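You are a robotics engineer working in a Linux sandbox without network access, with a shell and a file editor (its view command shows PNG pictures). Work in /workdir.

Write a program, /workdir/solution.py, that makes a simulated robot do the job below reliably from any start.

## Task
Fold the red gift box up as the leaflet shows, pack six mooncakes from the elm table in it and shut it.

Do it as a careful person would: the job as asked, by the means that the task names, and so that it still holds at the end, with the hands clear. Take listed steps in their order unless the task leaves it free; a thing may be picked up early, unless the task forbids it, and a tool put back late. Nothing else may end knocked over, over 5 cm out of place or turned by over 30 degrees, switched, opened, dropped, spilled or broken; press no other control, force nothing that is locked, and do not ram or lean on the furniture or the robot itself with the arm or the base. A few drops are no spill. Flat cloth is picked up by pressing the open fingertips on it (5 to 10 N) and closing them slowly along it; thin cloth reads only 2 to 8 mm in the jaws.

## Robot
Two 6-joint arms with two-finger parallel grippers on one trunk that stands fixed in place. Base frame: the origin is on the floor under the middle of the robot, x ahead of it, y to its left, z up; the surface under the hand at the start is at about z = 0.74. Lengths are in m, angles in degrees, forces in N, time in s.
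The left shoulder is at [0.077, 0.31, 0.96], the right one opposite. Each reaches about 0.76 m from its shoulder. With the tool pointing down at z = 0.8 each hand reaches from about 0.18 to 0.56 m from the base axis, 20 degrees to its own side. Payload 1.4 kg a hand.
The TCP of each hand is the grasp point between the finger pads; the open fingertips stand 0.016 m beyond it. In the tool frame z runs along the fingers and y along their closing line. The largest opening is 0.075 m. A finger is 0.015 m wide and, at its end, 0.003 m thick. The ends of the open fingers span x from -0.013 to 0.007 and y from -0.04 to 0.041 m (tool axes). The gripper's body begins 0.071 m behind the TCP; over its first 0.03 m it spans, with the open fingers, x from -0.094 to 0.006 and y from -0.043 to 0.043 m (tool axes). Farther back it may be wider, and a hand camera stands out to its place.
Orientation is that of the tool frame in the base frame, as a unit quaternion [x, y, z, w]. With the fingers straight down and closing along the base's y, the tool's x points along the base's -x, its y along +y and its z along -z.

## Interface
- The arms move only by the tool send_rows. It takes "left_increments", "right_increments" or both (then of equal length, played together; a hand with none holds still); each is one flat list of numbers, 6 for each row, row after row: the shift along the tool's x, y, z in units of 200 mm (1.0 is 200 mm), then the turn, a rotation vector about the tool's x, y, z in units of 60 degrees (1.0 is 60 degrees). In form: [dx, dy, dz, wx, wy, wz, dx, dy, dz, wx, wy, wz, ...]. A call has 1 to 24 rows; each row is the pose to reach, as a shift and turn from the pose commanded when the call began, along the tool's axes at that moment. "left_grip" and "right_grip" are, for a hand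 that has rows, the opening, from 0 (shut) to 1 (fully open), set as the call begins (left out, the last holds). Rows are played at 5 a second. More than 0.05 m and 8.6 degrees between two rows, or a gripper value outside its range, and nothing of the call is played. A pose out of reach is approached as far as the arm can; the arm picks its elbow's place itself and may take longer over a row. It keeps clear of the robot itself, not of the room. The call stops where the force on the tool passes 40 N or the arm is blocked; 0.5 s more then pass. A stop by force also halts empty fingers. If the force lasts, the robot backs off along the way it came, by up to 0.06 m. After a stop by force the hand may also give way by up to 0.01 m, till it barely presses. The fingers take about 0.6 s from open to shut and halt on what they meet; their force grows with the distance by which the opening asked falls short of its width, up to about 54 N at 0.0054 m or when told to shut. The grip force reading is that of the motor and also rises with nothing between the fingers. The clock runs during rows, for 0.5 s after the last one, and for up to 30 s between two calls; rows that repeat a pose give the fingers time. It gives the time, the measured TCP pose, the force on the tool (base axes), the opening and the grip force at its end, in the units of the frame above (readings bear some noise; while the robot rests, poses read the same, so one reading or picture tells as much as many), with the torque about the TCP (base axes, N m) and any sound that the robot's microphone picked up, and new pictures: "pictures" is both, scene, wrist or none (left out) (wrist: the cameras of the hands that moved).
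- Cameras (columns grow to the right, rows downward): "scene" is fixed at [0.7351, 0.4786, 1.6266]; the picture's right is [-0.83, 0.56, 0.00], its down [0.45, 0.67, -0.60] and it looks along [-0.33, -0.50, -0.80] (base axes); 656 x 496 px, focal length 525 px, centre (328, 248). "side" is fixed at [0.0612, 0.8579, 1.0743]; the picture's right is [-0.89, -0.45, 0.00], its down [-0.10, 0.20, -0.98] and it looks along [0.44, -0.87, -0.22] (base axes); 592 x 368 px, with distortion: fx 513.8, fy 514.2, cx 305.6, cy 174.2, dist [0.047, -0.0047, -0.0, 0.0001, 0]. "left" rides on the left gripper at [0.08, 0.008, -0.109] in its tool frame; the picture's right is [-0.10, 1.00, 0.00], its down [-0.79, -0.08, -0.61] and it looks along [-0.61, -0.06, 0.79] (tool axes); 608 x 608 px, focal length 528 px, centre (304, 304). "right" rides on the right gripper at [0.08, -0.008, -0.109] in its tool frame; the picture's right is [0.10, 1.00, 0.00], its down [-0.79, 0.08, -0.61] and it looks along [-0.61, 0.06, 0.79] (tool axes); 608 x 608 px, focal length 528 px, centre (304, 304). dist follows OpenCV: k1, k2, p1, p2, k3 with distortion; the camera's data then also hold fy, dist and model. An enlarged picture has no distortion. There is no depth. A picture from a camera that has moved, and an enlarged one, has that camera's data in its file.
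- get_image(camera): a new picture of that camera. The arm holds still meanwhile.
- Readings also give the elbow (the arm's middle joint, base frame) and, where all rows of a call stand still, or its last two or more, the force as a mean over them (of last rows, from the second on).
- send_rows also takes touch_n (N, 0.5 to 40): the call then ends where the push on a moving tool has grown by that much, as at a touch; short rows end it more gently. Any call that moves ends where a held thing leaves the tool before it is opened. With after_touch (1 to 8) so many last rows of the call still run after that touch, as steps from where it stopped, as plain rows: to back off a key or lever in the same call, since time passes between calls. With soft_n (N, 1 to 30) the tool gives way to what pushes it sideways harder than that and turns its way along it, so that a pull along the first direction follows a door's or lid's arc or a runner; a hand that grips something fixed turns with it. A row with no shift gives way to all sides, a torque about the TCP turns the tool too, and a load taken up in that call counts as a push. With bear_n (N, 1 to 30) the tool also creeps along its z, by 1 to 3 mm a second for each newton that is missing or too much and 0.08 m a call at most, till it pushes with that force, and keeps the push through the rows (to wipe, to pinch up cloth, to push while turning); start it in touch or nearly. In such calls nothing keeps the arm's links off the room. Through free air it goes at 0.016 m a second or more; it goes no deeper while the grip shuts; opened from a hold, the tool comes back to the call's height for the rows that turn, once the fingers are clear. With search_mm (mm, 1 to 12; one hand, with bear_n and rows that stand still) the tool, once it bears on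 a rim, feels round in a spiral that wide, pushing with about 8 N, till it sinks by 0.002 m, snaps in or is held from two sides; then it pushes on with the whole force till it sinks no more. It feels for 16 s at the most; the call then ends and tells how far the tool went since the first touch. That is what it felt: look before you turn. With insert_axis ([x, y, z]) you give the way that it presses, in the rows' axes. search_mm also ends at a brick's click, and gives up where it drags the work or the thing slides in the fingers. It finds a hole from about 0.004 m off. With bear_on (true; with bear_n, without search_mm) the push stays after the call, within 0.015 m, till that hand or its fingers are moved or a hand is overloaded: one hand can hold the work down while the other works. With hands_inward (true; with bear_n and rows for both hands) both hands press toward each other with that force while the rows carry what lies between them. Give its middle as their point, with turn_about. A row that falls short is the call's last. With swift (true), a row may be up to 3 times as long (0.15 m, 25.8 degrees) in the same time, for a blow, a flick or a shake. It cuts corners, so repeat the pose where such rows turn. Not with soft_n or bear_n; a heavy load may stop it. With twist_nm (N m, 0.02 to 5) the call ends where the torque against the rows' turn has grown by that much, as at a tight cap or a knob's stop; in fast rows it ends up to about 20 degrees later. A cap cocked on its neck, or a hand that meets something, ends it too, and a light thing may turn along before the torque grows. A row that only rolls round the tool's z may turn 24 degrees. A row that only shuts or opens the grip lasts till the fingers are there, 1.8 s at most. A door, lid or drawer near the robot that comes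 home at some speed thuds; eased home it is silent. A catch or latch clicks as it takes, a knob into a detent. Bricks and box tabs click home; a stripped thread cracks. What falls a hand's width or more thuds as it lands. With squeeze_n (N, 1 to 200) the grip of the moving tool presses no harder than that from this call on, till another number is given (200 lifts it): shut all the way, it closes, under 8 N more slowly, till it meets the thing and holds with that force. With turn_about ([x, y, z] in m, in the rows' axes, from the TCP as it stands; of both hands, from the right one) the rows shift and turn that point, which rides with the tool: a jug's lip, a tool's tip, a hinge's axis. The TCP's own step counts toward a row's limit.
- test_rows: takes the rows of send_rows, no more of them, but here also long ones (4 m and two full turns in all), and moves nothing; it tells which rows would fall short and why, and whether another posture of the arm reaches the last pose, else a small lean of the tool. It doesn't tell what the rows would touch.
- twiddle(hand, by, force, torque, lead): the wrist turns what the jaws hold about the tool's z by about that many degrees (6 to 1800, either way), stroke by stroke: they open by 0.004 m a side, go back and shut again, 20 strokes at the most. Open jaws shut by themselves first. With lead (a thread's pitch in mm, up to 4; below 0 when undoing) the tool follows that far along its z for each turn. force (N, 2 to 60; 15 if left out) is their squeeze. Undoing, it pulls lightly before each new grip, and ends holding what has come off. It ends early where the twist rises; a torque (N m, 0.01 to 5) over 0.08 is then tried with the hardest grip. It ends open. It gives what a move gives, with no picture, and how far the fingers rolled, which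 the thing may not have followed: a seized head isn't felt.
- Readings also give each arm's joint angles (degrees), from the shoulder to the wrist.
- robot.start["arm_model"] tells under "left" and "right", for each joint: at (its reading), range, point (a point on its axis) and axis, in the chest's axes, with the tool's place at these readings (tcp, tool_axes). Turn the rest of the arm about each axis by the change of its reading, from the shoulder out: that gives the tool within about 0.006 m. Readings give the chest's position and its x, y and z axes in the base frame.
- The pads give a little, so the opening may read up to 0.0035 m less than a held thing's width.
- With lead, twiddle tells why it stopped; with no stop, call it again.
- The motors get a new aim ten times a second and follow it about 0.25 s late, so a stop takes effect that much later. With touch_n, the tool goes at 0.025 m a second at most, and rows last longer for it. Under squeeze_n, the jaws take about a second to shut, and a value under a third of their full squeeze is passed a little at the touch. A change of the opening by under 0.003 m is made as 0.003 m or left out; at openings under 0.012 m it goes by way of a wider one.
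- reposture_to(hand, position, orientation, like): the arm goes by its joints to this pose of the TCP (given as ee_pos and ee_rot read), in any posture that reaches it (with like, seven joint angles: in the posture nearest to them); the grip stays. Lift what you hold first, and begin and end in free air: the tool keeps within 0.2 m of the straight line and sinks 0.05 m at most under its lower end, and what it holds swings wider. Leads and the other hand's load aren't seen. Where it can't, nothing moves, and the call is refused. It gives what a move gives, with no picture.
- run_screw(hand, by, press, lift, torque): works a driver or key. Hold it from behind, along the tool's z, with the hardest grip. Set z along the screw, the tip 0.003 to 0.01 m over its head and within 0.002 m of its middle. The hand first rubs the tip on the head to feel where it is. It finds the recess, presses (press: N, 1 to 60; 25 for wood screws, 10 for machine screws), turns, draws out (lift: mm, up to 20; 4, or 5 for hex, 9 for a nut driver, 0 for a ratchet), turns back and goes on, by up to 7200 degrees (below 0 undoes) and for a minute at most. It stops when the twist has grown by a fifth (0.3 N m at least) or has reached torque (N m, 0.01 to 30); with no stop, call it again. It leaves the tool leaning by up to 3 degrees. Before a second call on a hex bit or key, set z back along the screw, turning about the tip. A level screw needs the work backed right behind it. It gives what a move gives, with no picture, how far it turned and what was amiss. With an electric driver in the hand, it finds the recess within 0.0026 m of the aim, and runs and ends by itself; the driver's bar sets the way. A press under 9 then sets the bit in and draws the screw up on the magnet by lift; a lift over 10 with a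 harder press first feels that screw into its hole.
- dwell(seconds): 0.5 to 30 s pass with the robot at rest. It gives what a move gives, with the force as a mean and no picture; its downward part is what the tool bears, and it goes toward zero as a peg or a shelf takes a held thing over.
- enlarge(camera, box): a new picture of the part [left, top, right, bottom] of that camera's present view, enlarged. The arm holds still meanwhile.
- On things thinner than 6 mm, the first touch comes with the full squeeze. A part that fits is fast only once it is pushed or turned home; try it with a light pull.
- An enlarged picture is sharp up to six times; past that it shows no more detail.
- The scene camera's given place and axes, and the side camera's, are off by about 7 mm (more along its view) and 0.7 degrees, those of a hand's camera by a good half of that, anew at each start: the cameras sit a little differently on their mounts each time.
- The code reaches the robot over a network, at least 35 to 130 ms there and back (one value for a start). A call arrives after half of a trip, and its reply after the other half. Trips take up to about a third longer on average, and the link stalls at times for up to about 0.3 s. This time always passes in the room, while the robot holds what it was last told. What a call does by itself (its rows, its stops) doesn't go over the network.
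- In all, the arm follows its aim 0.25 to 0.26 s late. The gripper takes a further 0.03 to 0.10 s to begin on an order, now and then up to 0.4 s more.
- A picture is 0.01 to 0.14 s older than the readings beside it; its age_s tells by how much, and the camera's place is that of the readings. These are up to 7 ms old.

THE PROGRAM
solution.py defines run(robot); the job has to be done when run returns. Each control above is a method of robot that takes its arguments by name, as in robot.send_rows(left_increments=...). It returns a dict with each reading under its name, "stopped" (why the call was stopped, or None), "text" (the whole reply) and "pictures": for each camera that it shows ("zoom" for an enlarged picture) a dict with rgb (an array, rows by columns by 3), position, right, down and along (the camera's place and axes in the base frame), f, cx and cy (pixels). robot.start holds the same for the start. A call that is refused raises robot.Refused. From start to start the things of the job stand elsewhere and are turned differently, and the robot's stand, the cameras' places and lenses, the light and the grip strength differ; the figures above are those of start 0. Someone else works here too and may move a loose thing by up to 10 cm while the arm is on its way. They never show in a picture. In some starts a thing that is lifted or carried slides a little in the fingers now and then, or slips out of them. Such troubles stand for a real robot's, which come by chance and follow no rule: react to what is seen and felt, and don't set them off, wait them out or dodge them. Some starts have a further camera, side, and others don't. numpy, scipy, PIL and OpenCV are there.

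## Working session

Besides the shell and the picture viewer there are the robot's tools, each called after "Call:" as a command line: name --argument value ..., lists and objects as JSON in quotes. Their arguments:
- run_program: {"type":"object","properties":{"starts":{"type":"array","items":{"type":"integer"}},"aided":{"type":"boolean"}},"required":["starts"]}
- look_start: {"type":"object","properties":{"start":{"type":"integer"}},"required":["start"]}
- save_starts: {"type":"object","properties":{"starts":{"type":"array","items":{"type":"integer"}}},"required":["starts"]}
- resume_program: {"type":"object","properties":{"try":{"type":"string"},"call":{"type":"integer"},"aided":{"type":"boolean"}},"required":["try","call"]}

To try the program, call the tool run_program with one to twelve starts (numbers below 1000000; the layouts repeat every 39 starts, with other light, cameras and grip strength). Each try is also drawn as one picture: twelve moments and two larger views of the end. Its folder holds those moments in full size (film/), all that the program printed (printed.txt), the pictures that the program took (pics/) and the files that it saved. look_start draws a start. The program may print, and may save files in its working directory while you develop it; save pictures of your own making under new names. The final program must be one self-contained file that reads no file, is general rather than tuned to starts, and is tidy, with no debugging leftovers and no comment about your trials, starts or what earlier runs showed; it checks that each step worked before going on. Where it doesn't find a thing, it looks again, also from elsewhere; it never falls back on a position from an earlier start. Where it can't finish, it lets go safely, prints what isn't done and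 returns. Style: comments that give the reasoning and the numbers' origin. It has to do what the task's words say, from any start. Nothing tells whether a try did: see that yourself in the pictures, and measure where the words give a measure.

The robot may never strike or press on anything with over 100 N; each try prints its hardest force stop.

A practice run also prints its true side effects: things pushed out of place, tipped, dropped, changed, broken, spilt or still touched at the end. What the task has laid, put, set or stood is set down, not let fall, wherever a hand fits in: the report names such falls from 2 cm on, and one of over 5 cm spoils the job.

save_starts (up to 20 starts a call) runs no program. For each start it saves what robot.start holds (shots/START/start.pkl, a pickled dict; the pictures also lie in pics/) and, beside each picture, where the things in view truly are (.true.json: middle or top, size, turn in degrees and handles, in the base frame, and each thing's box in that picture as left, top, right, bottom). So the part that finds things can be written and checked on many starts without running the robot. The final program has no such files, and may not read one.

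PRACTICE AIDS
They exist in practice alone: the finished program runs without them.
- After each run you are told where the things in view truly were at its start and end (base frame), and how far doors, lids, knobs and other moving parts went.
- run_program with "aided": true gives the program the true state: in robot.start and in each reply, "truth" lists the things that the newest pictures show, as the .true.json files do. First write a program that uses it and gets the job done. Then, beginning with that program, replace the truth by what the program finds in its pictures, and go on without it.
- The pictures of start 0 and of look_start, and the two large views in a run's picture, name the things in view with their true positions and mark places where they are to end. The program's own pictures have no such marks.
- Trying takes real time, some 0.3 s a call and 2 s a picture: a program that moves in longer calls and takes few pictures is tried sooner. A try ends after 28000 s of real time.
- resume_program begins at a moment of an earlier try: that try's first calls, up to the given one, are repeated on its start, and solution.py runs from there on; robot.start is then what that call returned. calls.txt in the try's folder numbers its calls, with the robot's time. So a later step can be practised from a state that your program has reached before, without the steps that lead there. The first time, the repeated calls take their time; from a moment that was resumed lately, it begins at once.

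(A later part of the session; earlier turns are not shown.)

```bash
cd /workdir; sed -n 480,866p src/6_steps.py
```

```text
    def __init__(self, cell):
        self.cell, self.helper = cell, Clamp(cell)

    def keys(self, low, *how):
        bite, rest = Bite("flap", *how), self.folds
        start = bite.held(rest, 0.016, width=0.034)

        def at(raised, angle, **rest):
            return bite.held({"back": raised / 2, "lid": raised / 2, "flap": angle}, 0.017, **rest)

        return [start.but(back=0.05), start, start.but(width=0.004),
                at((low + rest["back"] + rest["lid"]) / 2, max(60, rest["flap"])), at(low, 95),
                at(low, self.over, force=2 * Y - 2 * Z), at(45, 68), at(45, 68, width=0.022).but(back=0.05)]

    def cost(self, low, along, slant, flip):
        return (30 - low) / 200 + abs(slant) / 400


def shut_by(gap, flap=70):
    """The creases with the lid so many degrees short of level."""
    return {"back": 88, "lid": 92 - gap, "flap": flap}


class PushLid(Task):
    """The shut fingers sweep the back wall upright from behind, push the lid over, and brace the wall."""

    grid = [SLANTS[:5], FLIPS]

    def keys(self, *how):
        def finger(point, tilt, force, folds):
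            return beak("back", point, 2 * heading(90 - tilt)[1::-1], force, *how, folds)

        def on(back, lid, out, tilt, force=(0, 0), off=1):
            folds = {"back": back, "lid": lid}
            return finger(outside("lid", out, folds, off), tilt, force, folds)

        back, lid = self.folds["back"], self.folds["lid"]
        return [on(back, lid, 175, 55, off=25), on(back, lid, 112, 55, off=22),
                on(max(back, 30), max(lid, 40), 108, 55), on(max(back, 45), max(lid, 55), 85, 52, (1, 0)),
                on(58, max(lid, 52), 40, 50, (3, 0)), finger((87, 31), 48, (6, 0), {"back": 72, "lid": 35}),
                finger((76, 28), 45, (7, 0), {"back": 90, "lid": 30}),
                on(88, -8, 60, 50, off=25), on(88, 2, 110, 50, off=8),
                on(88, 30, 80, 45, (4, -3), 0), on(88, 48, 78, 42, (2.5, -2.5), 0), on(88, 59, 74, 40, (1.5, -2.5), 0),
                on(88, 66, 60, 42, off=30)] + [
            finger(point, 45, (force, 0), shut_by(20))
            for point, force in (((110, 85), 0), ((105, 27), 0), ((77, 27), 1), ((77, 27), 8), ((100, 32), 0), ((120, 90), 0))]

    def cost(self, slant, flip):
        return abs(slant) / 200


class ShutLid(Task):
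    """The left hand lays one finger's face on the flap and the other on the lid, and turns both down.

    So pushed the flap stands just past square, and its edge passes inside the front wall. Before
    that, this hand sits astride the front wall so that the right one can't push the box away.
    """

    sides = ("left",)
    grid = [SLANTS[:5], FLIPS]
    together = [(np.s_[1:2], np.s_[:12]), (np.s_[2:6], np.s_[11:15]), (np.s_[6:11], np.s_[15:17])]
    place = FoldWing.place

    def __init__(self, cell):
        super().__init__(cell)
        self.helper = PushLid(cell)

    def keys(self, slant, flip):
        def key(gap, force, short=0, up=0):
            folds = shut_by(gap, 101)
            tip = outside("flap", 13.5, folds)
            normal = outside("flap", 13.5, folds, 1) - tip
            tip = tip + short * (outside("lid", 1, folds) - outside("lid", 0, folds)) + (0, up)
            key = beak("front", tip * [-1, 1], -70 * normal, force, slant, flip, folds if short == 0 else shut_by(gap))
            return key.but(at=-0.035 * np.sign(key.T[1, 1]) * Y)

        seat, ready = beak("front", (77, 28), (15, 12), (0, -10), slant, flip), key(18, (0, 0), 34, 70)
        return [seat.slack([0, -0.012, 0.045]), seat, seat.slack([0, -0.06, 0.018]), ready.but(-0.05 * Y), ready,
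                key(18, (0, -3), 34), key(19, (2, -3), 12), key(21, (8, -5)), key(15, (8, -6)), key(8, (8, -7)),
                key(8, (0, -4), 6), key(8, (0, 0), 14, 6), key(8, (0, 0), 30, 50)]

    def cost(self, slant, flip):
        return abs(slant) / 300

    def do(self, way, aid):
        cell, left, right = self.cell, self.keys(*way.how), self.helper.keys(*aid.how)
        cell.travel({"left": left[0], "right": right[0].but(width=0)})
        cell.glance("left")
        cell.do("left", left[1].slack(-0.004 * Y), left[1], pace=SLOW)
        cell.glance("right")
        right = self.helper.keys(*aid.how)
        cell.do("right", right[1])
        for part in (right[2:7], right[7:12]):
            cell.both({"right": part, "left": [left[1].but(force=left[1].force - key.force * Y) for key in part]},
                      (0.012, 6, 6))
            cell.wait(4)
        cell.belief.expect({"back": 90, "lid": 58})
        cell.do("left", left[1].slack(), *left[2:4])
        cell.do("left", left[4], grip=left[4].width)
        cell.hands["left"].anchor()
        cell.do("left", left[5], pace=SLOW)
        cell.do("right", *right[12:15])
        cell.hands["right"].anchor()
        cell.do("right", right[15])
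        for key, brace in zip(left[6:11], (15, 16, 16, 16, 15)):
            cell.both({"left": [key], "right": [right[brace]]}, (0.008, 6, 6), hold=1)
        cell.belief.expect({"back": 86, "lid": 88, "flap": 89})
        cell.both({"left": left[11:], "right": right[17:]}, STEADY)


class PressLid(Task):
    """Press the lid home near its front edge."""

    grid = [(0, 15, 30), AZIMUTHS]

    def keys(self, tilt, azimuth):
        key = pressing([0, -0.042, 0.045], tilt, azimuth, 0, 0, 10, touch=LID)
        return [key.slack(0.06 * Z), key.slack(0.004 * Z), key]

    def cost(self, tilt, azimuth):
        return tilt / 200

    def do(self, way, aid):
        cell, keys = self.cell, self.approach(way, aid)
        cell.do(way.side, *keys[1:], pace=(0.008, 6, 4))
        cell.belief.expect({"back": 86, "lid": 95, "flap": 85})
        cell.wait(4)
        cell.do(way.side, *keys[1::-1])


def front_is_rolled(folds):
    return folds["front"] > 75 and folds["rim"] + folds["inner"] > 150


# ------------------------------------------------------------------------------------------------
# Moving the box to where the wrists can reach round it. The box frame stays put during a move.

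def moved(key, motion, share, **changes):
    part = blend(on_table(0, 0, 0), shift(TABLE * Z) @ motion, share)
    part = shift(-TABLE * Z) @ part
    return key.but(T=part @ key.T, floor=part, **changes)


class Drag(Task):
    """The flat blank slides under the fingertips of both hands, though by less than half of their way."""

    sides = ("left",)
    PRESS, FOLLOWS, STRIDES = 7, 0.45, (2, 1.4, 0.8)

    def __init__(self, cell, goal, places=(-0.095, -0.05)):
        super().__init__(cell)
        self.goal, self.motion = goal, inverse(cell.belief.box) @ goal
        self.grid = [places, (0, 0.05), (5, 20, 35), range(90, 271, 45), (0, 180)]
        self.helper = Drag(cell, goal, (0.2, 0.16)) if places[0] < 0 else None

    def keys(self, y, x, *lean):
        key = pressing([x, y, CARD], *lean, 0.03, self.PRESS, touch=("floor",) + FRONT + LID)
        way = apply(self.motion, key.T[:3, 3]) - key.T[:3, 3]
        pull = key.force + 0.4 * self.PRESS * way / max(length(way), 0.02)  # the table's friction
        end = moved(key, self.motion, 1)
        return [key.slack(0.05 * Z), key] + [moved(key, self.motion, u, force=pull) for u in (0.2, 0.6, 1)] + [end.slack(0.05 * Z)]

    def cost(self, y, x, tilt, azimuth, roll):
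        return tilt / 200

    def do(self, way, aid):
        cell, keys = self.cell, {way.side: self.keys(*way.how), aid.side: self.helper.keys(*aid.how)}
        cell.travel({side: keys[side][0] for side in keys})
        cell.glance(way.side)
        cell.both({side: [k[1].slack(0.005 * Z), k[1].slack(-0.004 * Z), k[1]] for side, k in keys.items()})
        cell.both({side: k[2:5] for side, k in keys.items()}, (0.015, 6, 6), hold=1)
        cell.both({side: [k[4].slack(), k[5]] for side, k in keys.items()}, STEADY)
        cell.belief.box = blend(cell.belief.box, self.goal, self.FOLLOWS)
        cell.belief.loosen(0.03, 0)


class Carry(Task):
    """Once a wall stands, one hand slides the box by it."""

    FOLLOWS, STRIDES = 1, (1, 0.55)

    def __init__(self, cell, goal):
        super().__init__(cell)
        self.goal, self.motion = goal, inverse(cell.belief.box) @ goal
        walls = [("side", s) for s in (NEAR, FAR) if self.folds["side", s] > 15]
        self.grid = [["front"] if front_is_rolled(self.folds) else walls, (0, -0.04, 0.04), SLANTS, FLIPS]

    def keys(self, wall, along, slant, flip):
        if wall == "front":
            above, down = Clamp(self.cell).keys(slant, flip, along)
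            key = down
        else:
            bite = Bite(wall, along, slant, flip)
            down, key = bite.straddle(0.066, 0.012), bite.held({wall: 90}, 0.016)
            above = down.slack(0.06 * Z)
        end = moved(key, self.motion, 1)
        return ([above, down] + [moved(key.but(0.002 * Z), self.motion, u) for u in (0, 0.33, 0.67, 1)]
                + [end, end.but(back=0.05, width=0.026)])

    def cost(self, wall, along, slant, flip):
        return abs(slant) / 300 + 2 * abs(along) + 0.3 * (self.folds[wall] < 45)

    def do(self, way, aid):
        cell, side, keys, (wall, *how) = self.cell, way.side, self.approach(way, aid), way.how
        if wall == "front":
            cell.do(side, keys[1], hold=1)
            cell.pinch(side, keys[1], Clamp.THICKNESS)
        else:
            take_side(cell, side, Bite(wall, *how))
            cell.belief.expect({wall: max(self.folds[wall], 48)})
        cell.do(side, *keys[2:7], pace=(0.012, 4, 8), hold=2)
        cell.let_go(side, keys[6])
        cell.belief.box = self.goal
        cell.belief.loosen(0.01, 0)


AMPLE = 0.65  # a plan that scores so much can't gain by a move
PLACES = grid(np.arange(0.36, 0.52, 0.03), np.arange(-0.06, 0.13, 0.03), range(140, 213, 8))


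def clear_way(cell, goal):
    """Whether the box keeps on the table and off the cakes and the leaflet as it slides to a pose."""
    room, box = cell.room, cell.belief.box
    outline = apply(fold(np.degrees(cell.belief["folds"]))[RIM_PANEL[::3]], RIM_AT[::3])
    points = spread(blend(box, goal, np.linspace(0, 1, 9)), outline)
    gaps = np.min([from_cakes(points, np.reshape(room.loose, (-1, 3))).min(1),
                   cdist(points[:, ::3].reshape(-1, 3), room.leaflet).reshape(9, -1).min(1) - 0.01,
                   points[..., 1].min(1) - room.end - 0.01,
                   points[:, RIM_PANEL[::3] == 0, 0].min(1) - room.edge + 0.01], 0)
    return gaps[-1] > min(0.012, gaps[0] + 0.002) and gaps.min() > min(0.008, gaps[0] - 0.002)


def better_place(cell, task, now):
    """A move of the box after which a task scores clearly better than now, as a task with its plan; else None."""
    box, best, to_beat, tests = cell.belief.box, None, -1, 0
    here = np.array([*box[:2, 3], yaw_of(box) % 360])
    costs = length((PLACES - task.place) / [0.4, 0.5, 200]) + length((PLACES - here) / [2, 2, 800])
    mover = Drag if max(cell.belief.folds["side", s] for s in (NEAR, FAR)) < 15 else Carry
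    for k in np.argsort(costs):
        if AMPLE - costs[k] <= to_beat or tests >= 60:
            break
        goal = on_table(*PLACES[k])
        if length((PLACES[k] - here) / [0.02, 0.02, 6]) < 1 or not clear_way(cell, goal):
            continue
        tests += 1
        score = min(task.plan(goal, 16)[0], AMPLE)
        for stride in mover.STRIDES if score > max(now + 0.12, to_beat + costs[k]) else ():
            move = mover(cell, blend(box, goal, stride))
            plan = move.plan(box, 20)
            if plan[0] > 0.2:
                worth = score - costs[k] - (1 - stride * mover.FOLLOWS) / 3
                if worth > to_beat:
                    best, to_beat = (move, plan), worth
                break
            tests += 3
    return best


# ------------------------------------------------------------------------------------------------
# Packing. The spots leave 10 mm between cakes, and room along the walls for the wings and the flap.

SPOTS = [np.array([x, y, CARD + CAKE_HEIGHT]) for x, y in MM * grid((-58, 0, 58), (37, -20))]
TILTS = (8, 18, 30, 40, 47, 53)
CAKE_SQUEEZE = 4  # cakes keep a dent from 7 N on


def round_cake(top, tilt, azimuth, width):
    """The jaws round a cake's upper part. With the same tilt at both ends, it is set down level."""
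    R = aim(heading(azimuth, tilt), -heading(azimuth))
    return Key(pose(R, top - 0.017 * Z + 0.007 * heading(azimuth) * np.sin(np.radians(tilt))), width, touch=("floor",))


class Pick(Task):
    def __init__(self, cell, cake):
        self.cell, self.cake, self.name = cell, cake, ("pick", *np.round(cake[:2], 1))
        self.grid = [TILTS, range(60, 301, 15)]

    def keys(self, tilt, azimuth):
        key = round_cake(apply(inverse(self.cell.belief.box), self.cake), tilt, azimuth, 0.068)
        return [key.but(0.03 * Z, back=0.06), key.but(0.03 * Z), key]

    def obstacles(self, box):
        cakes = super().obstacles(box)
        return cakes[length(cakes - self.cake) > 0.02]


class Put(Task):
    def __init__(self, cell, spots):
        self.cell, self.name, self.spots = cell, ("put", len(cell.room.packed)), spots
        self.grid = [TILTS, range(60, 301, 15), range(len(spots))]

    def keys(self, tilt, azimuth, spot):
        key = round_cake(self.spots[spot], tilt, azimuth, 0.054)
        return [key.but(0.055 * Z), key.but(0.025 * Z), key]


def by_tilt(task, side):
    """A hand's best way for each tilt."""
    return {way.how[0]: way for way in task.ways(task.cell.belief.box, side, 120)[::-1]}


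class Pack(Task):
    """Bring one cake to the next free spot, or, where no wrist can do that in one go, nearer first."""

    def __init__(self, cell):
        self.cell, self.name = cell, f"cake {len(cell.room.packed) + 1}"

    def match(self, spots):
        self.put = Put(self.cell, spots)
        best = -9, None, None
        for side in SIDES:
            puts = by_tilt(self.put, side)
            for pick in self.picks:
                for tilt, way in pick.by_tilt[side].items():
                    if tilt in puts:
                        # Cakes that lie far off need a flat hand, for which there is room only early on.
                        score = min(way.score, puts[tilt].score, 0.6) - abs(tilt - 18) / 400 + 0.1 * pick.cake[0]
                        best = max(best, (score, (pick, way), puts[tilt]), key=lambda plan: plan[0])
        return best

    def plan(self, box, count=None):
        room = self.cell.room
        self.picks = [Pick(self.cell, cake) for cake in room.loose]
        for pick in self.picks:
            pick.by_tilt = {side: by_tilt(pick, side) for side in SIDES}
        spot = next((spot for spot in SPOTS if all(length(spot - cake) > 0.035 for cake in room.packed)), SPOTS[-1])
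        return self.match([spot])

    def blame(self, way, aid):
        if way:
            way[0].blame(way[1], None)
            self.put.blame(aid, None)

    def carriage(self, side, start, end):
        """Keys from over one place to over another, no higher than a cake must be to pass what is below it."""
        cell, box, best = self.cell, self.cell.belief.box, (-np.inf, None)
        outline = apply(fold(np.degrees(cell.belief["folds"]))[RIM_PANEL], RIM_AT)
        cakes = apply(inverse(box), cell.room.all_cakes(box))
        a, b, swing = start.T[:3, 3], end.T[:3, 3], yaw_of(end.T @ inverse(start.T))
        for via in ((a + b) / 2, (0.17, a[1], 0), (0.17, a[1] / 2, 0), (-0.17, a[1], 0), (-0.17, a[1] / 2, 0)):
            corners = np.array([a, via, (via[0], b[1] + (via[1] - b[1]) / 2, 0), b])[:, :2]
            run = np.r_[0, np.cumsum(length(np.diff(corners, axis=0)))]
            shares = np.linspace(0, 1, int(run[-1] / 0.02) + 2)
            places = np.column_stack([np.interp(shares * run[-1], run, corners[:, k]) for k in (0, 1)])
            below = np.maximum(np.where(cdist(places, outline[:, :2]) < 0.04, outline[:, 2], 0).max(1),
                               np.where(cdist(places, cakes[:, :2]) < 0.062, cakes[:, 2], 0).max(1, initial=0))
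            heights = ndimage.maximum_filter1d(below, 3) + 0.011 + a[2]
            keys = [start.but(T=pose(turn(Z, swing * u) @ start.T[:3, :3], [*place, z]), width=0.048, touch=())
                    for u, place, z in zip(shares, places, heights)]
            batch = Batch(keys, self.folds)
            q = cell.joints(side, batch, box)[0]
            score = cell.hands[side].spare(q).min()
            if score > -0.2:
                clear = cell.clearance(side, batch, np.arange(len(keys)), box, q, q, cell.room.all_cakes(box))[0]
                score = min(score, clear[1:-1].min(), 0.5) - 8 * heights.max() - run[-1]
                best = max(best, (score, keys), key=lambda option: option[0])
        if best[1] is None:
            raise Trouble("there is no way to the box for this cake")
        return best[1]

    def do(self, way, aid):
        cell, room, (pick, way), side = self.cell, self.cell.room, way, aid.side
        cell.travel({side: pick.keys(*way.how)[0]})
        view = cell.belief.admit(cell.picture(side))
        near = [cake for cake in room.notice(cell.belief, view) if length(cake - pick.cake) < 0.03]
        if not near:
            room.loose = [cake for cake in room.loose if cake is not pick.cake]
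            raise Trouble("a cake isn't where it was")
        pick.cake = near[0]
        room.loose = [cake for cake in room.loose if cake is not pick.cake]
        picks, puts = pick.keys(*way.how), self.put.keys(*aid.how)
        keys = self.carriage(side, picks[2], puts[2])
        cell.do(side, *picks[1:], pace=(0.014, 6, 8), hold=1)
        cell.pinch(side, picks[2], 2 * CAKE_RADIUS, CAKE_SQUEEZE)
        try:
            cell.do(side, *keys, pace=(0.03, 7, 12), hold=1, holding=True)
            cell.hands[side].anchor()
            cell.check_grip(side, 2 * CAKE_RADIUS)
        except Trouble:
            if cell.hands[side].width > 0.03:
                cell.do(side, *keys[int(np.argmin([length((key.T - cell.tip(side))[:3, 3]) for key in keys]))::-1], picks[2])
            raise
        cell.do(side, puts[2], pace=SLOW, hold=1)
        cell.do(side, puts[2], grip=puts[2].width, squeeze_n=FULL_SQUEEZE, hold=2)
        room.packed.append(self.put.spots[aid.how[2]])
        cell.do(side, *puts[1::-1])
```

```bash
cd /workdir; cat src/5_cell.py
```

```text
# ------------------------------------------------------------------------------------------------
# Moving the arms. Their joints are springs, so a push is asked for by commanding the joints beyond
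# where they are to be. A pace is the most that a row may shift, turn, and change a joint.

QUICK, STEADY, SLOW, CREEP = (0.043, 7.6, 20), (0.02, 6.5, 12), (0.011, 5, 4), (0.006, 3, 3)
MOST_ROWS = 24
FULL_SQUEEZE = 200
# The room that a ball should have: the farther from the fingertips, the more an error of angle tells.
NEED = np.r_[np.interp(length(HAND[:, :3]), [0.01, 0.1], [0.002, 0.012]), np.full(len(ARM_RADII), 0.015)]
IS_FINGER, IS_END = (np.pad(flags, (0, len(ARM_RADII))) for flags in (JAW_OF != 0, FINGER_END))
ARMS_APART = 0.04
ALL = slice(None)


def other(side):
    return SIDES[side == "left"]


class Key:
    """A pose of the fingertips in the box frame.

    With it go the opening, a push (at a point of the tip frame), the carton's shape meanwhile (its
    changed creases and the floor's motion), and the panels that the fingers may touch.
    """

    def __init__(self, T, width=0.0, force=NONE, at=NONE, folds=(), touch=(), floor=np.eye(4)):
        self.T, self.width, self.force, self.at = T, width, np.asarray(force, float), at
        self.folds, self.touch, self.floor = dict(folds), touch, floor

    def but(self, by=NONE, back=0.0, **changes):
        """This key shifted, drawn back along the fingers, or otherwise changed."""
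        return Key(**{**vars(self), "T": shift(by) @ self.T @ shift(-back * Z), **changes})

    def slack(self, by=NONE, back=0.0, **changes):
        return self.but(by, back, force=NONE, **changes)


class Batch:
    """Keys side by side as arrays."""

    def __init__(self, keys, folds):
        self.T, self.width, self.force, self.at, self.floor = (
            np.array([getattr(key, name) for key in keys]) for name in ("T", "width", "force", "at", "floor"))
        self.angles = np.array([list({**folds, **key.folds}.values()) for key in keys])
        self.touch = np.array([[name in key.touch for name in NAMES] for key in keys])

    def from_carton(self, centres, which, balls=ALL):
        """For these keys, the least margin of balls (in the box frame) from the panels and the table."""
        margins = []
        for part in np.array_split(np.arange(len(which)), len(which) // 100 + 1):
            index, at = which[part], centres[part]
            touch = self.touch[index, :, None]
            gaps = from_panels(self.floor[index, None] @ fold(self.angles[index]), at)
            gaps[touch & IS_FINGER[balls] | touch.any(1, keepdims=True) & IS_END[balls]] = 1
            gaps = np.minimum(gaps.min(1), np.where(IS_END[balls], 1, at[..., 2]))
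            margins.append(((gaps - RADII[balls]) / NEED[balls]).min(1))
        return np.concatenate(margins)


class Hand:
    """An arm's latest readings, the pose that it has been told, and the joint angles meant by that."""

    def __init__(self, side, chain, start):
        self.side, self.chain = side, chain
        self.sign = np.sign(chain.point[0, 1])
        self.update(start)
        self.anchor()

    def update(self, reply):
        position, quaternion, self.width = (reply[f"{self.side}_{name}"] for name in ("ee_pos", "ee_rot", "width"))
        self.read = pose(Rotation.from_quat(quaternion).as_matrix(), position)
        q = self.chain.joints(self.read)
        self.q = q if np.isfinite(q).all() else np.array(reply[f"{self.side}_joint angles"])[Chain.USED]

    def anchor(self):
        """Rows are relative, so taking the reading in free air for the command cancels sag and friction."""
        self.command = self.aim = self.q

    def rows(self, path):
        steps = inverse(self.chain.forward(self.command)[0]) @ self.chain.forward(path)[0]
        return np.hstack([steps[:, :3, 3] / 0.2, rotvec(steps) / np.radians(60)]).ravel().tolist()

    def rows_needed(self, a, b, pace):
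        T = self.chain.forward(np.linspace(a, b, 9))[0]
        steps = inverse(T[:-1]) @ T[1:]
        sizes = 8 * length(steps[:, :3, 3]).max(), 8 * np.degrees(length(rotvec(steps))).max(), abs(b - a).max()
        return max(1, int(np.ceil(max(np.divide(sizes, pace)))))

    def spare(self, q):
        """The margin to the joints' stops; a stretched elbow and a straight wrist are avoided too."""
        spare = np.minimum(q - self.chain.range[:, 0], self.chain.range[:, 1] - q)
        return np.nan_to_num(((spare - [3, 3, 12, 3, 8, 3]) / [12, 12, 25, 12, 12, 12]).min(-1), nan=-9)


class Cell:
    """The robot, and all that it knows of the things before it."""

    def __init__(self, robot):
        self.robot, start = robot, robot.start
        chest = pose(np.transpose(start["chest axes"]), start["chest position"])
        self.hands = {side: Hand(side, Chain(start["arm_model"][side], chest), start) for side in SIDES}
        self.belief, self.room = Belief(), Room()
        views = {name: View(start["pictures"][name], self.hands, name) for name in ("scene", *SIDES)}
        self.mounts = {side: views[side].mount for side in SIDES}
        self.scene = views["scene"]
        self.belief.discover([self.belief.admit(view) for view in views.values()])
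        self.clicks, self.goes, self.tried = 0, collections.Counter(), collections.Counter()

    def call(self, name, **arguments):
        try:
            reply = getattr(self.robot, name)(**arguments)
        except self.robot.Refused as refusal:
            raise Trouble(f"the robot refused a call: {refusal}") from refusal
        for side, hand in self.hands.items():
            if f"{side}_ee_pos" in reply:
                hand.update(reply)
        self.clicks += str(reply.get("heard")).count("click")
        return reply

    def wait(self, seconds):
        self.call("dwell", seconds=seconds)

    # -- Between the box frame and the joints

    def tip(self, side):
        """Where the fingertips truly are, in the box frame."""
        hand, belief = self.hands[side], self.belief
        T = hand.chain.forward(hand.q + belief.joint_errors(hand, hand.q))[0]
        return inverse(belief.box) @ nudge(belief[side, "base"]) @ T @ TIP

    def centres(self, side, q, width):
        """The true centres of an arm's balls at joint readings."""
        hand = self.hands[side]
        centres = body_centres(hand.chain, q + self.belief.joint_errors(hand, q), width)
        return apply(nudge(self.belief[side, "base"]), centres)

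    def joints(self, side, batch, box, which=ALL):
        """The joint readings at keys, and the commands that also give their pushes."""
        hand = self.hands[side]
        W = inverse(nudge(self.belief[side, "base"])) @ box @ batch.T[which]
        q = hand.chain.joints(W @ inverse(TIP))
        _, points, axes = hand.chain.forward(q)
        levers = cross(axes, apply(W, batch.at[which])[:, None] - points)
        q = q - self.belief.joint_errors(hand, q)
        return q, q + np.degrees((levers * rotate(box, batch.force[which])[:, None]).sum(-1) / STIFFNESS)

    def commands(self, side, keys):
        return self.joints(side, Batch(keys, self.belief.folds), self.belief.box)[1]

    def clearance(self, side, batch, which, box, q, command, cakes):
        """The least margin from all things at each of these keys, and the balls that the robot checks."""
        centres = self.centres(side, q, batch.width[which])
        aimed = body_centres(self.hands[side].chain, command, batch.width[which])
        margins = [batch.from_carton(apply(inverse(box), centres), which),
                   ((from_trunk(aimed[:, :-4]) - RADII[:-4] - 0.006) / 0.02).min(1),
                   (length(aimed[:, len(HAND) - 1, None] - aimed[:, -3:]).min(1) - 0.08) / 0.03,  # camera to upper arm
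                   ((from_cakes(centres, cakes) - RADII) / (NEED + 0.002)).min(1),
                   self.room.margin(centres)]
        return np.min(margins, 0), aimed

    # -- Rows

    def path(self, ends, pace):
        """Joint angles row by row, for one hand or both, through the same number of ends each."""
        paths = {side: [self.hands[side].command] for side in ends}
        for stage in zip(*ends.values()):
            count = max(self.hands[side].rows_needed(paths[side][-1], q, pace) for side, q in zip(ends, stage))
            for side, q in zip(ends, stage):
                paths[side] += list(np.linspace(paths[side][-1], q, count + 1)[1:])
        return {side: np.array(path[1:]) for side, path in paths.items()}

    def send(self, paths, options):
        """One call of rows. Gives the number of rows that are done."""
        rows = {f"{side}_increments": self.hands[side].rows(path) for side, path in paths.items()}
        reply = self.call("send_rows", **rows, **options)
        short = " ".join(text for name, text in reply.items() if "out of reach" in name)
        by = re.search(r"take that pose.*short by ([\d.]+) m and ([\d.]+) deg", short)
        if by and float(by[1]) < 0.005 and float(by[2]) < 5:
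            short = ""
        row = re.search(r"row (\d+)", reply["stopped"] or short)
        done = int(row[1]) - 1 if row else min(map(len, paths.values()))
        for side, path in paths.items() if done else ():
            self.hands[side].command = self.hands[side].aim = path[done - 1]
        if reply["stopped"]:
            # Any stop takes the push out of both hands.
            for hand in self.hands.values():
                hand.command = hand.q
        if short or reply["stopped"] and "left the tool" not in reply["stopped"]:
            raise Trouble(short or reply["stopped"])
        return done

    def play(self, paths, grips, holding=False, **options):
        """Play joint paths. Jaws that only slide off the card stop a call too; then it is taken up again."""
        options.update({f"{side}_grip": min(width / JAWS, 1.0) for side, width in grips.items()})
        for _ in range(12):
            count = min(map(len, paths.values()))
            done = self.send({side: path[:MOST_ROWS] for side, path in paths.items()}, options)
            if done == count:
                return
            paths = {side: path[done:] for side, path in paths.items()}
            if done < MOST_ROWS:
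                if holding:
                    raise Trouble("what was held has left the jaws")
                pushing = {side: [hand.aim] * (count - done) for side, hand in self.hands.items()
                           if abs(hand.aim - hand.command).max() > 1}
                paths = self.path({**pushing, **paths}, QUICK)
        raise Trouble("a move was stopped again and again")

    def both(self, keys, pace=SLOW, hold=0, grips=(), **options):
        """Lead hands through keys, as many for each, and stay for some rows at the last."""
        ends = {side: self.commands(side, keys[side]) for side in keys}
        if not all(np.isfinite(q).all() for q in ends.values()):
            raise Trouble("a pose is out of reach")
        paths = {side: np.vstack([path] + [path[-1]] * hold) for side, path in self.path(ends, pace).items()}
        self.play(paths, dict(grips), **options)

    def do(self, side, *keys, pace=STEADY, grip=None, **options):
        self.both({side: keys}, pace, grips={} if grip is None else {side: grip}, **options)

    def land(self, side, key):
        """Set the fingertips down before they push, or they would swing aside in the air."""
        self.do(side, key.slack(0.005 * Z), key.slack(-0.007 * Z), key, pace=SLOW)

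    def pinch(self, side, key, thickness=CARD, squeeze=FULL_SQUEEZE):
        self.do(side, key, pace=CREEP, grip=0, squeeze_n=squeeze, hold=3 if squeeze == FULL_SQUEEZE else 8)
        self.check_grip(side, thickness)

    def check_grip(self, side, thickness=CARD):
        """The pads give, so a held thing reads somewhat thinner than it is."""
        if not max(0.3 * thickness, thickness - 0.009) < self.hands[side].width < thickness + 0.005:
            raise Trouble(f"the {side} jaws don't hold what they should")

    def let_go(self, side, key, width=0.026):
        self.do(side, key.slack(), grip=width, squeeze_n=FULL_SQUEEZE, hold=2)
        self.do(side, key.slack(back=0.05))

    # -- Through free air

    def route(self, side, key):
        """Rows to a key: straight by the joints where that is clear, else over the top or by the lookout."""
        hand, here, rival = self.hands[side], self.tip(side), self.hands[other(side)]
        width, box = max(hand.width, key.width), self.belief.box
        there = body_centres(rival.chain, np.array([rival.q, rival.command]), rival.width)
        best = -np.inf, None
        for cost, height, aside in sorted((h + 0.15 * a, h, a) for h in (0, 0.08, 0.13, 0.19, 0.25) for a in (0, 1)):
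            if best[0] > 0.8 - cost - 0.01:
                break
            stops = [Key(T).but(Z * (height - T[2, 3])) if height > T[2, 3] else None for T in (here, key.T)]
            stops = [stop for stop in (stops[0], aside and self.lookouts(side)[0], stops[1], key) if stop]
            ends = self.commands(side, stops)
            if not np.isfinite(ends[-1]).all():
                raise Trouble("a pose is out of reach")
            ends = {side: np.vstack([ends[:-1][hand.spare(ends[:-1]) > -0.2], ends[-1]])}
            probes = self.path(ends, (0.02, 10, 20))[side]
            probes = probes[1:-2] if len(probes) > 3 else probes[-1:]
            margins, aimed = self.clearance(side, Batch([Key(key.T, width)], self.belief.folds), np.zeros(len(probes), int),
                                            box, probes, probes, self.room.all_cakes(box))
            score = min(margins.min(), between(aimed, there) / ARMS_APART, 0.8) - cost
            if score > best[0]:
                best = score, ends
        return self.path(best[1], QUICK)[side]

    def travel(self, keys):
        """Bring hands to keys in free air: together where they keep apart, else in the given order."""
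        keys = {side: key for side, key in keys.items() if abs(self.hands[side].width - key.width) > 0.004
                or not abs(self.commands(side, [key]) - self.hands[side].command).max() < 1.5}
        paths = {side: self.route(side, key) for side, key in keys.items()}
        if not paths:
            return
        count = max(map(len, paths.values())) + 1
        paths = {side: np.pad(path, ((0, count - len(path)), (0, 0)), "edge") for side, path in paths.items()}
        if len(paths) == 2:
            gaps = list(map(between, *(body_centres(self.hands[side].chain, paths[side], JAWS) for side in SIDES)))
            if min(gaps) < min(2 * ARMS_APART, gaps[0], gaps[-1]) - 0.005:
                for side, key in keys.items():
                    self.travel({side: key})
                return
        self.play(paths, {side: key.width for side, key in keys.items()}, squeeze_n=FULL_SQUEEZE)
        for side in keys:
            self.hands[side].anchor()

    def back_off(self):
        """After any trouble: take the push away, open the jaws, and draw the fingers out the way they point."""
        for hand in self.hands.values():
            hand.aim = hand.command
        for side in sorted(SIDES, key=lambda side: -self.tip(side)[2, 3]):
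            here = Key(self.tip(side))
            if here.T[2, 3] > 0.2:
                continue
            with contextlib.suppress(Trouble):
                self.do(side, here, grip=max(self.hands[side].width + 0.008, 0.024), squeeze_n=FULL_SQUEEZE, hold=2)
            for away in (here.but(back=0.06), here.but(0.06 * Z)):
                with contextlib.suppress(Trouble):
                    self.do(side, away)
                    self.hands[side].anchor()
                    break

    # -- Looking

    def picture(self, camera):
        return View(self.call("get_image", camera=camera)["pictures"][camera], self.hands, camera)

    def close_up(self):
        """The scene camera's view of the carton and a hand's breadth around it."""
        camera = self.belief.camera(self.scene)[0]
        pixels = self.scene.project(camera, apply(self.belief.motions()[RIM_PANEL], RIM_AT))
        margin = 0.06 * self.scene.f / length(camera[:3, 3] - self.belief.box[:3, 3])
        box = np.r_[np.maximum(pixels.min(0) - margin, 0), np.minimum(pixels.max(0) + margin, self.scene.size)]
        if min(box[2:] - box[:2]) < 60:
            return self.picture("scene")
        return View(self.call("enlarge", camera="scene", box=box.tolist())["pictures"]["zoom"], self.hands, "scene")

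    def gaze(self, side, position, roll=0):
        """The key with the fingertips at a place, and the box in the part of the picture that they leave free."""
        mount, box = inverse(TIP) @ self.mounts[side], self.belief.box
        own, eye = aim(rotate(mount, [0, -0.33, 1]), rotate(mount, Y)), position
        for _ in range(3):
            T = pose(aim(apply(box, 0.04 * Y) - eye, Z) @ turn(Z, roll) @ own.T, position)
            eye = apply(T, mount[:3, 3])
        return Key(inverse(box) @ T, JAWS)

    def roomiest(self, side, keys, bonus=None):
        """Keys in free air, best first; those that touch something are left out."""
        batch, box = Batch(keys, self.belief.folds), self.belief.box
        q = self.joints(side, batch, box)[0]
        spare = self.hands[side].spare(q)
        which = np.flatnonzero(spare > 0)
        if not len(which):
            return []
        margins, centres = self.clearance(side, batch, which, box, q[which], q[which], self.room.all_cakes(box))
        margins = np.minimum(np.minimum(margins / 2, spare[which]), 1)
        return [keys[which[k]] for k in np.argsort(-margins - (bonus(centres) if bonus else 0), kind="stable")
                if margins[k] > 0.2]

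    def lookouts(self, side):
        """Places by the arm's own shoulder from which it sees the box without hiding it from the scene camera."""
        box, sign = self.belief.box, self.hands[side].sign
        keys = [self.gaze(side, np.array([x, sign * y, z]))
                for z, x, y in grid((0.98, 1.05), (0.26, 0.32), (0.25, 0.33, 0.18))]
        eye = self.scene.given[:3, 3]
        sights = unit(apply(box, grid((-0.12, 0.12), (-0.14, 0, 0.14, 0.26), [0.02])) - eye)

        def unhidden(centres):
            offsets = length(cross(sights[:, None, None], centres[:, COARSE] - eye))
            return (offsets > RADII[COARSE] + 0.015).all(-1).mean(0)

        return self.roomiest(side, keys, unhidden) or keys

    def look(self):
        """Stand back and find the box and its creases, from other places too if need be."""
        for attempt in range(4):
            lookouts = {side: self.lookouts(side) for side in sorted(SIDES, key=lambda side: -self.tip(side)[2, 3])}
            self.travel({side: keys[attempt * 3 % len(keys)] for side, keys in lookouts.items()})
            views = [self.picture("scene") if attempt else self.close_up()] + [self.picture(side) for side in SIDES]
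            trial = copy.deepcopy(self.belief)
            if trial.follow([trial.admit(view) for view in views]) > 0.5 - 0.05 * attempt:
                self.belief = trial
                for view in views:
                    self.room.notice(self.belief, view)
                return
        raise Trouble("the box can't be found")

    def glance(self, side):
        """From close by, correct the hand's place against the box, and notice if someone has moved it."""
        view = self.belief.admit(self.picture(side))
        self.belief.loosen(0.002, 1.5)
        seen, due = self.belief.adjust(view, 0.012)
        if seen < 0.35 * due - 4:
            raise Trouble("the box isn't where it was")
        return view

    def calibrate(self):
        """Look at the flat blank from differently turned wrists, which shows each joint's true zero."""
        for _ in range(3):
            self.travel({side: self.lookouts(side)[0] for side in SIDES})
            self.belief = belief = Belief()
            views = [belief.admit(self.picture(name)) for name in ("scene", *SIDES)]
            if belief.discover(views) < 0.35:
                continue
            belief.adjust(views[0], 0.04)
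            for side in SIDES:
                box, sign = belief.box, self.hands[side].sign
                for azimuth, tilt, roll in ((-80, 35, 0), (-5, 35, -35), (-40, 55, 40)):
                    keys = [self.gaze(side, box[:3, 3] - distance * heading(sign * (azimuth + a), tilt + t), sign * (roll + r))
                            for distance, a, t, r in grid((0.23, 0.29), (0, -20, 20), (0, -12, 12), (0, -25, 25))]
                    for key in self.roomiest(side, keys)[:1]:
                        self.travel({side: key})
                        views.append(self.picture(side))
                self.travel({side: self.lookouts(side)[0]})
            # The pictures only fit together if nobody has moved the blank meanwhile.
            views.append(belief.admit(self.picture("scene")))
            before, after = (np.divide(*np.sum(belief.support([view]), 1) + [0, 1]) for view in (views[0], views[-1]))
            if after < 0.7 * before:
                continue
            for side in SIDES:
                own = [view for view in views if view.hand and view.hand.side == side]
                belief.see_fingertips(own)
                for view in own:
                    belief.adjust(belief.admit(view), 0.05)
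            self.room.survey(belief, views)
            for view in views[:3]:
                self.room.notice(belief, view)
            return
        raise Trouble("the flat box can't be found")


# ------------------------------------------------------------------------------------------------
# Choosing how to do a step. A task spans a grid of ways; each way is a list of keys, and its score
# is its least margin from joint stops and from things (1 is ample, 0 touches) less a cost.

Way = collections.namedtuple("Way", "score side how swept")


class Task:
    sides, grid = SIDES, []
    helper = None               # what the other hand does meanwhile
    together = [(ALL, ALL)]     # which keys of the two fall in the same time
    place = (0.41, 0.01, 172)   # where both wrists reach round the box best, for this step and the next ones

    def __init__(self, cell):
        self.cell, self.name = cell, type(self).__name__

    @property
    def folds(self):
        return self.cell.belief.folds

    def keys(self, *how):
        raise NotImplementedError

    def cost(self, *how):
        return 0.0

    def obstacles(self, box):
        return self.cell.room.all_cakes(box)

    def drafts(self):
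        """What holds wherever the box stands: the ways' keys, their costs, and how the hand fits the carton."""
        hows = list(itertools.product(*self.grid))
        batch = Batch([key for how in hows for key in self.keys(*how)], self.folds)
        balls, index = COARSE[COARSE < len(HAND)], np.arange(len(batch.T))
        centres = hand_centres(batch.T, batch.width)
        fit = batch.from_carton(centres[:, balls], index, balls)
        return (hows, batch, index.reshape(len(hows), -1), fit.reshape(len(hows), -1).min(1),
                np.array([self.cost(*how) for how in hows]), centres[:, BULK])

    def ways(self, box, side, count, rival=None):
        """The best few ways for a hand, if need be beside the other arm; one that has failed counts for less."""
        cell, hand, (hows, batch, index, fit, costs, bulk) = self.cell, self.cell.hands[side], self.drafts
        q, command = cell.joints(side, batch, box)
        # The arm counts as blocked when a joint lags by 22 degrees; a fingertip can't land beside the table.
        landing = np.where(batch.T[:, 2, 3] < 0.008, apply(box, batch.T[:, :3, 3])[:, 0] - cell.room.edge, 1)
        reach = np.nanmin([hand.spare(q), hand.spare(command), (20.5 - abs(command - q).max(1)) / 4,
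                           (landing - batch.width / 4) / 0.015], 0)
        margins = rough = np.minimum(reach[index].min(1), fit)
        if rival is not None:
            gaps = cdist(apply(box, bulk).reshape(-1, 3), rival[:, 0, COARSE].mean(0)) - GIRTH[COARSE]
            gaps = (gaps.min(1).reshape(len(hows), -1, len(BULK)) - GIRTH[BULK]).min((1, 2))
            rough = np.minimum(margins, gaps / (2.5 * ARMS_APART))
        costs = costs + [0.25 * cell.tried[self.name, side, how] for how in hows]
        best = [k for k in np.argsort(costs - np.minimum(rough, 1) - 0.02 * np.minimum(rough, 3))[:count]
                if margins[k] > -1]
        if not best:
            return []
        which = index[best].ravel()
        clear, aimed = cell.clearance(side, batch, which, box, q[which], command[which], self.obstacles(box))
        margins = np.minimum(margins[best], clear.reshape(len(best), -1).min(1))
        scores = np.minimum(margins, 1) + 0.02 * np.minimum(margins, 3) - costs[best]
        swept = np.concatenate([aimed, body_centres(hand.chain, q[which], batch.width[which])], 1)
        swept = swept.reshape(len(best), -1, 2, len(RADII), 3)
        return [Way(scores[k], side, hows[best[k]], swept[k]) for k in np.argsort(-scores)]

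    def plan(self, box, count=40):
        """The best score with the box at a pose, the way that has it, and the helper's way."""
        best = -9, None, None
        for side in self.sides:
            ways = [way for way in self.ways(box, side, count) if way.score > best[0]]
            if ways and not self.helper:
                best = ways[0].score, ways[0], None
            elif ways:
                aids = self.helper.ways(box, other(side), count, ways[0].swept[self.together[0][0]])
                for way, aid in itertools.product(ways[:8], aids):
                    if min(way.score, aid.score) > best[0]:
                        gap = min(between(way.swept[own], aid.swept[its]) for own, its in self.together)
                        score = min(way.score, aid.score, gap / ARMS_APART)
                        best = max(best, (score, way, aid), key=lambda plan: plan[0])
        return best

    def approach(self, way, aid):
        """Bring the hands to their first keys, let the helper take hold, and give the keys as now seen."""
        cell, firsts = self.cell, {aid.side: self.helper.keys(*aid.how)[0]} if aid else {}
        cell.travel({**firsts, way.side: self.keys(*way.how)[0]})
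        if aid:
            cell.glance(aid.side)
            self.helper.take_hold(aid)
        cell.glance(way.side)
        return self.keys(*way.how)

    def blame(self, way, aid):
        for task, its in ((self, way), (self.helper, aid)):
            if its:
                self.cell.tried[task.name, its.side, its.how] += 1
```

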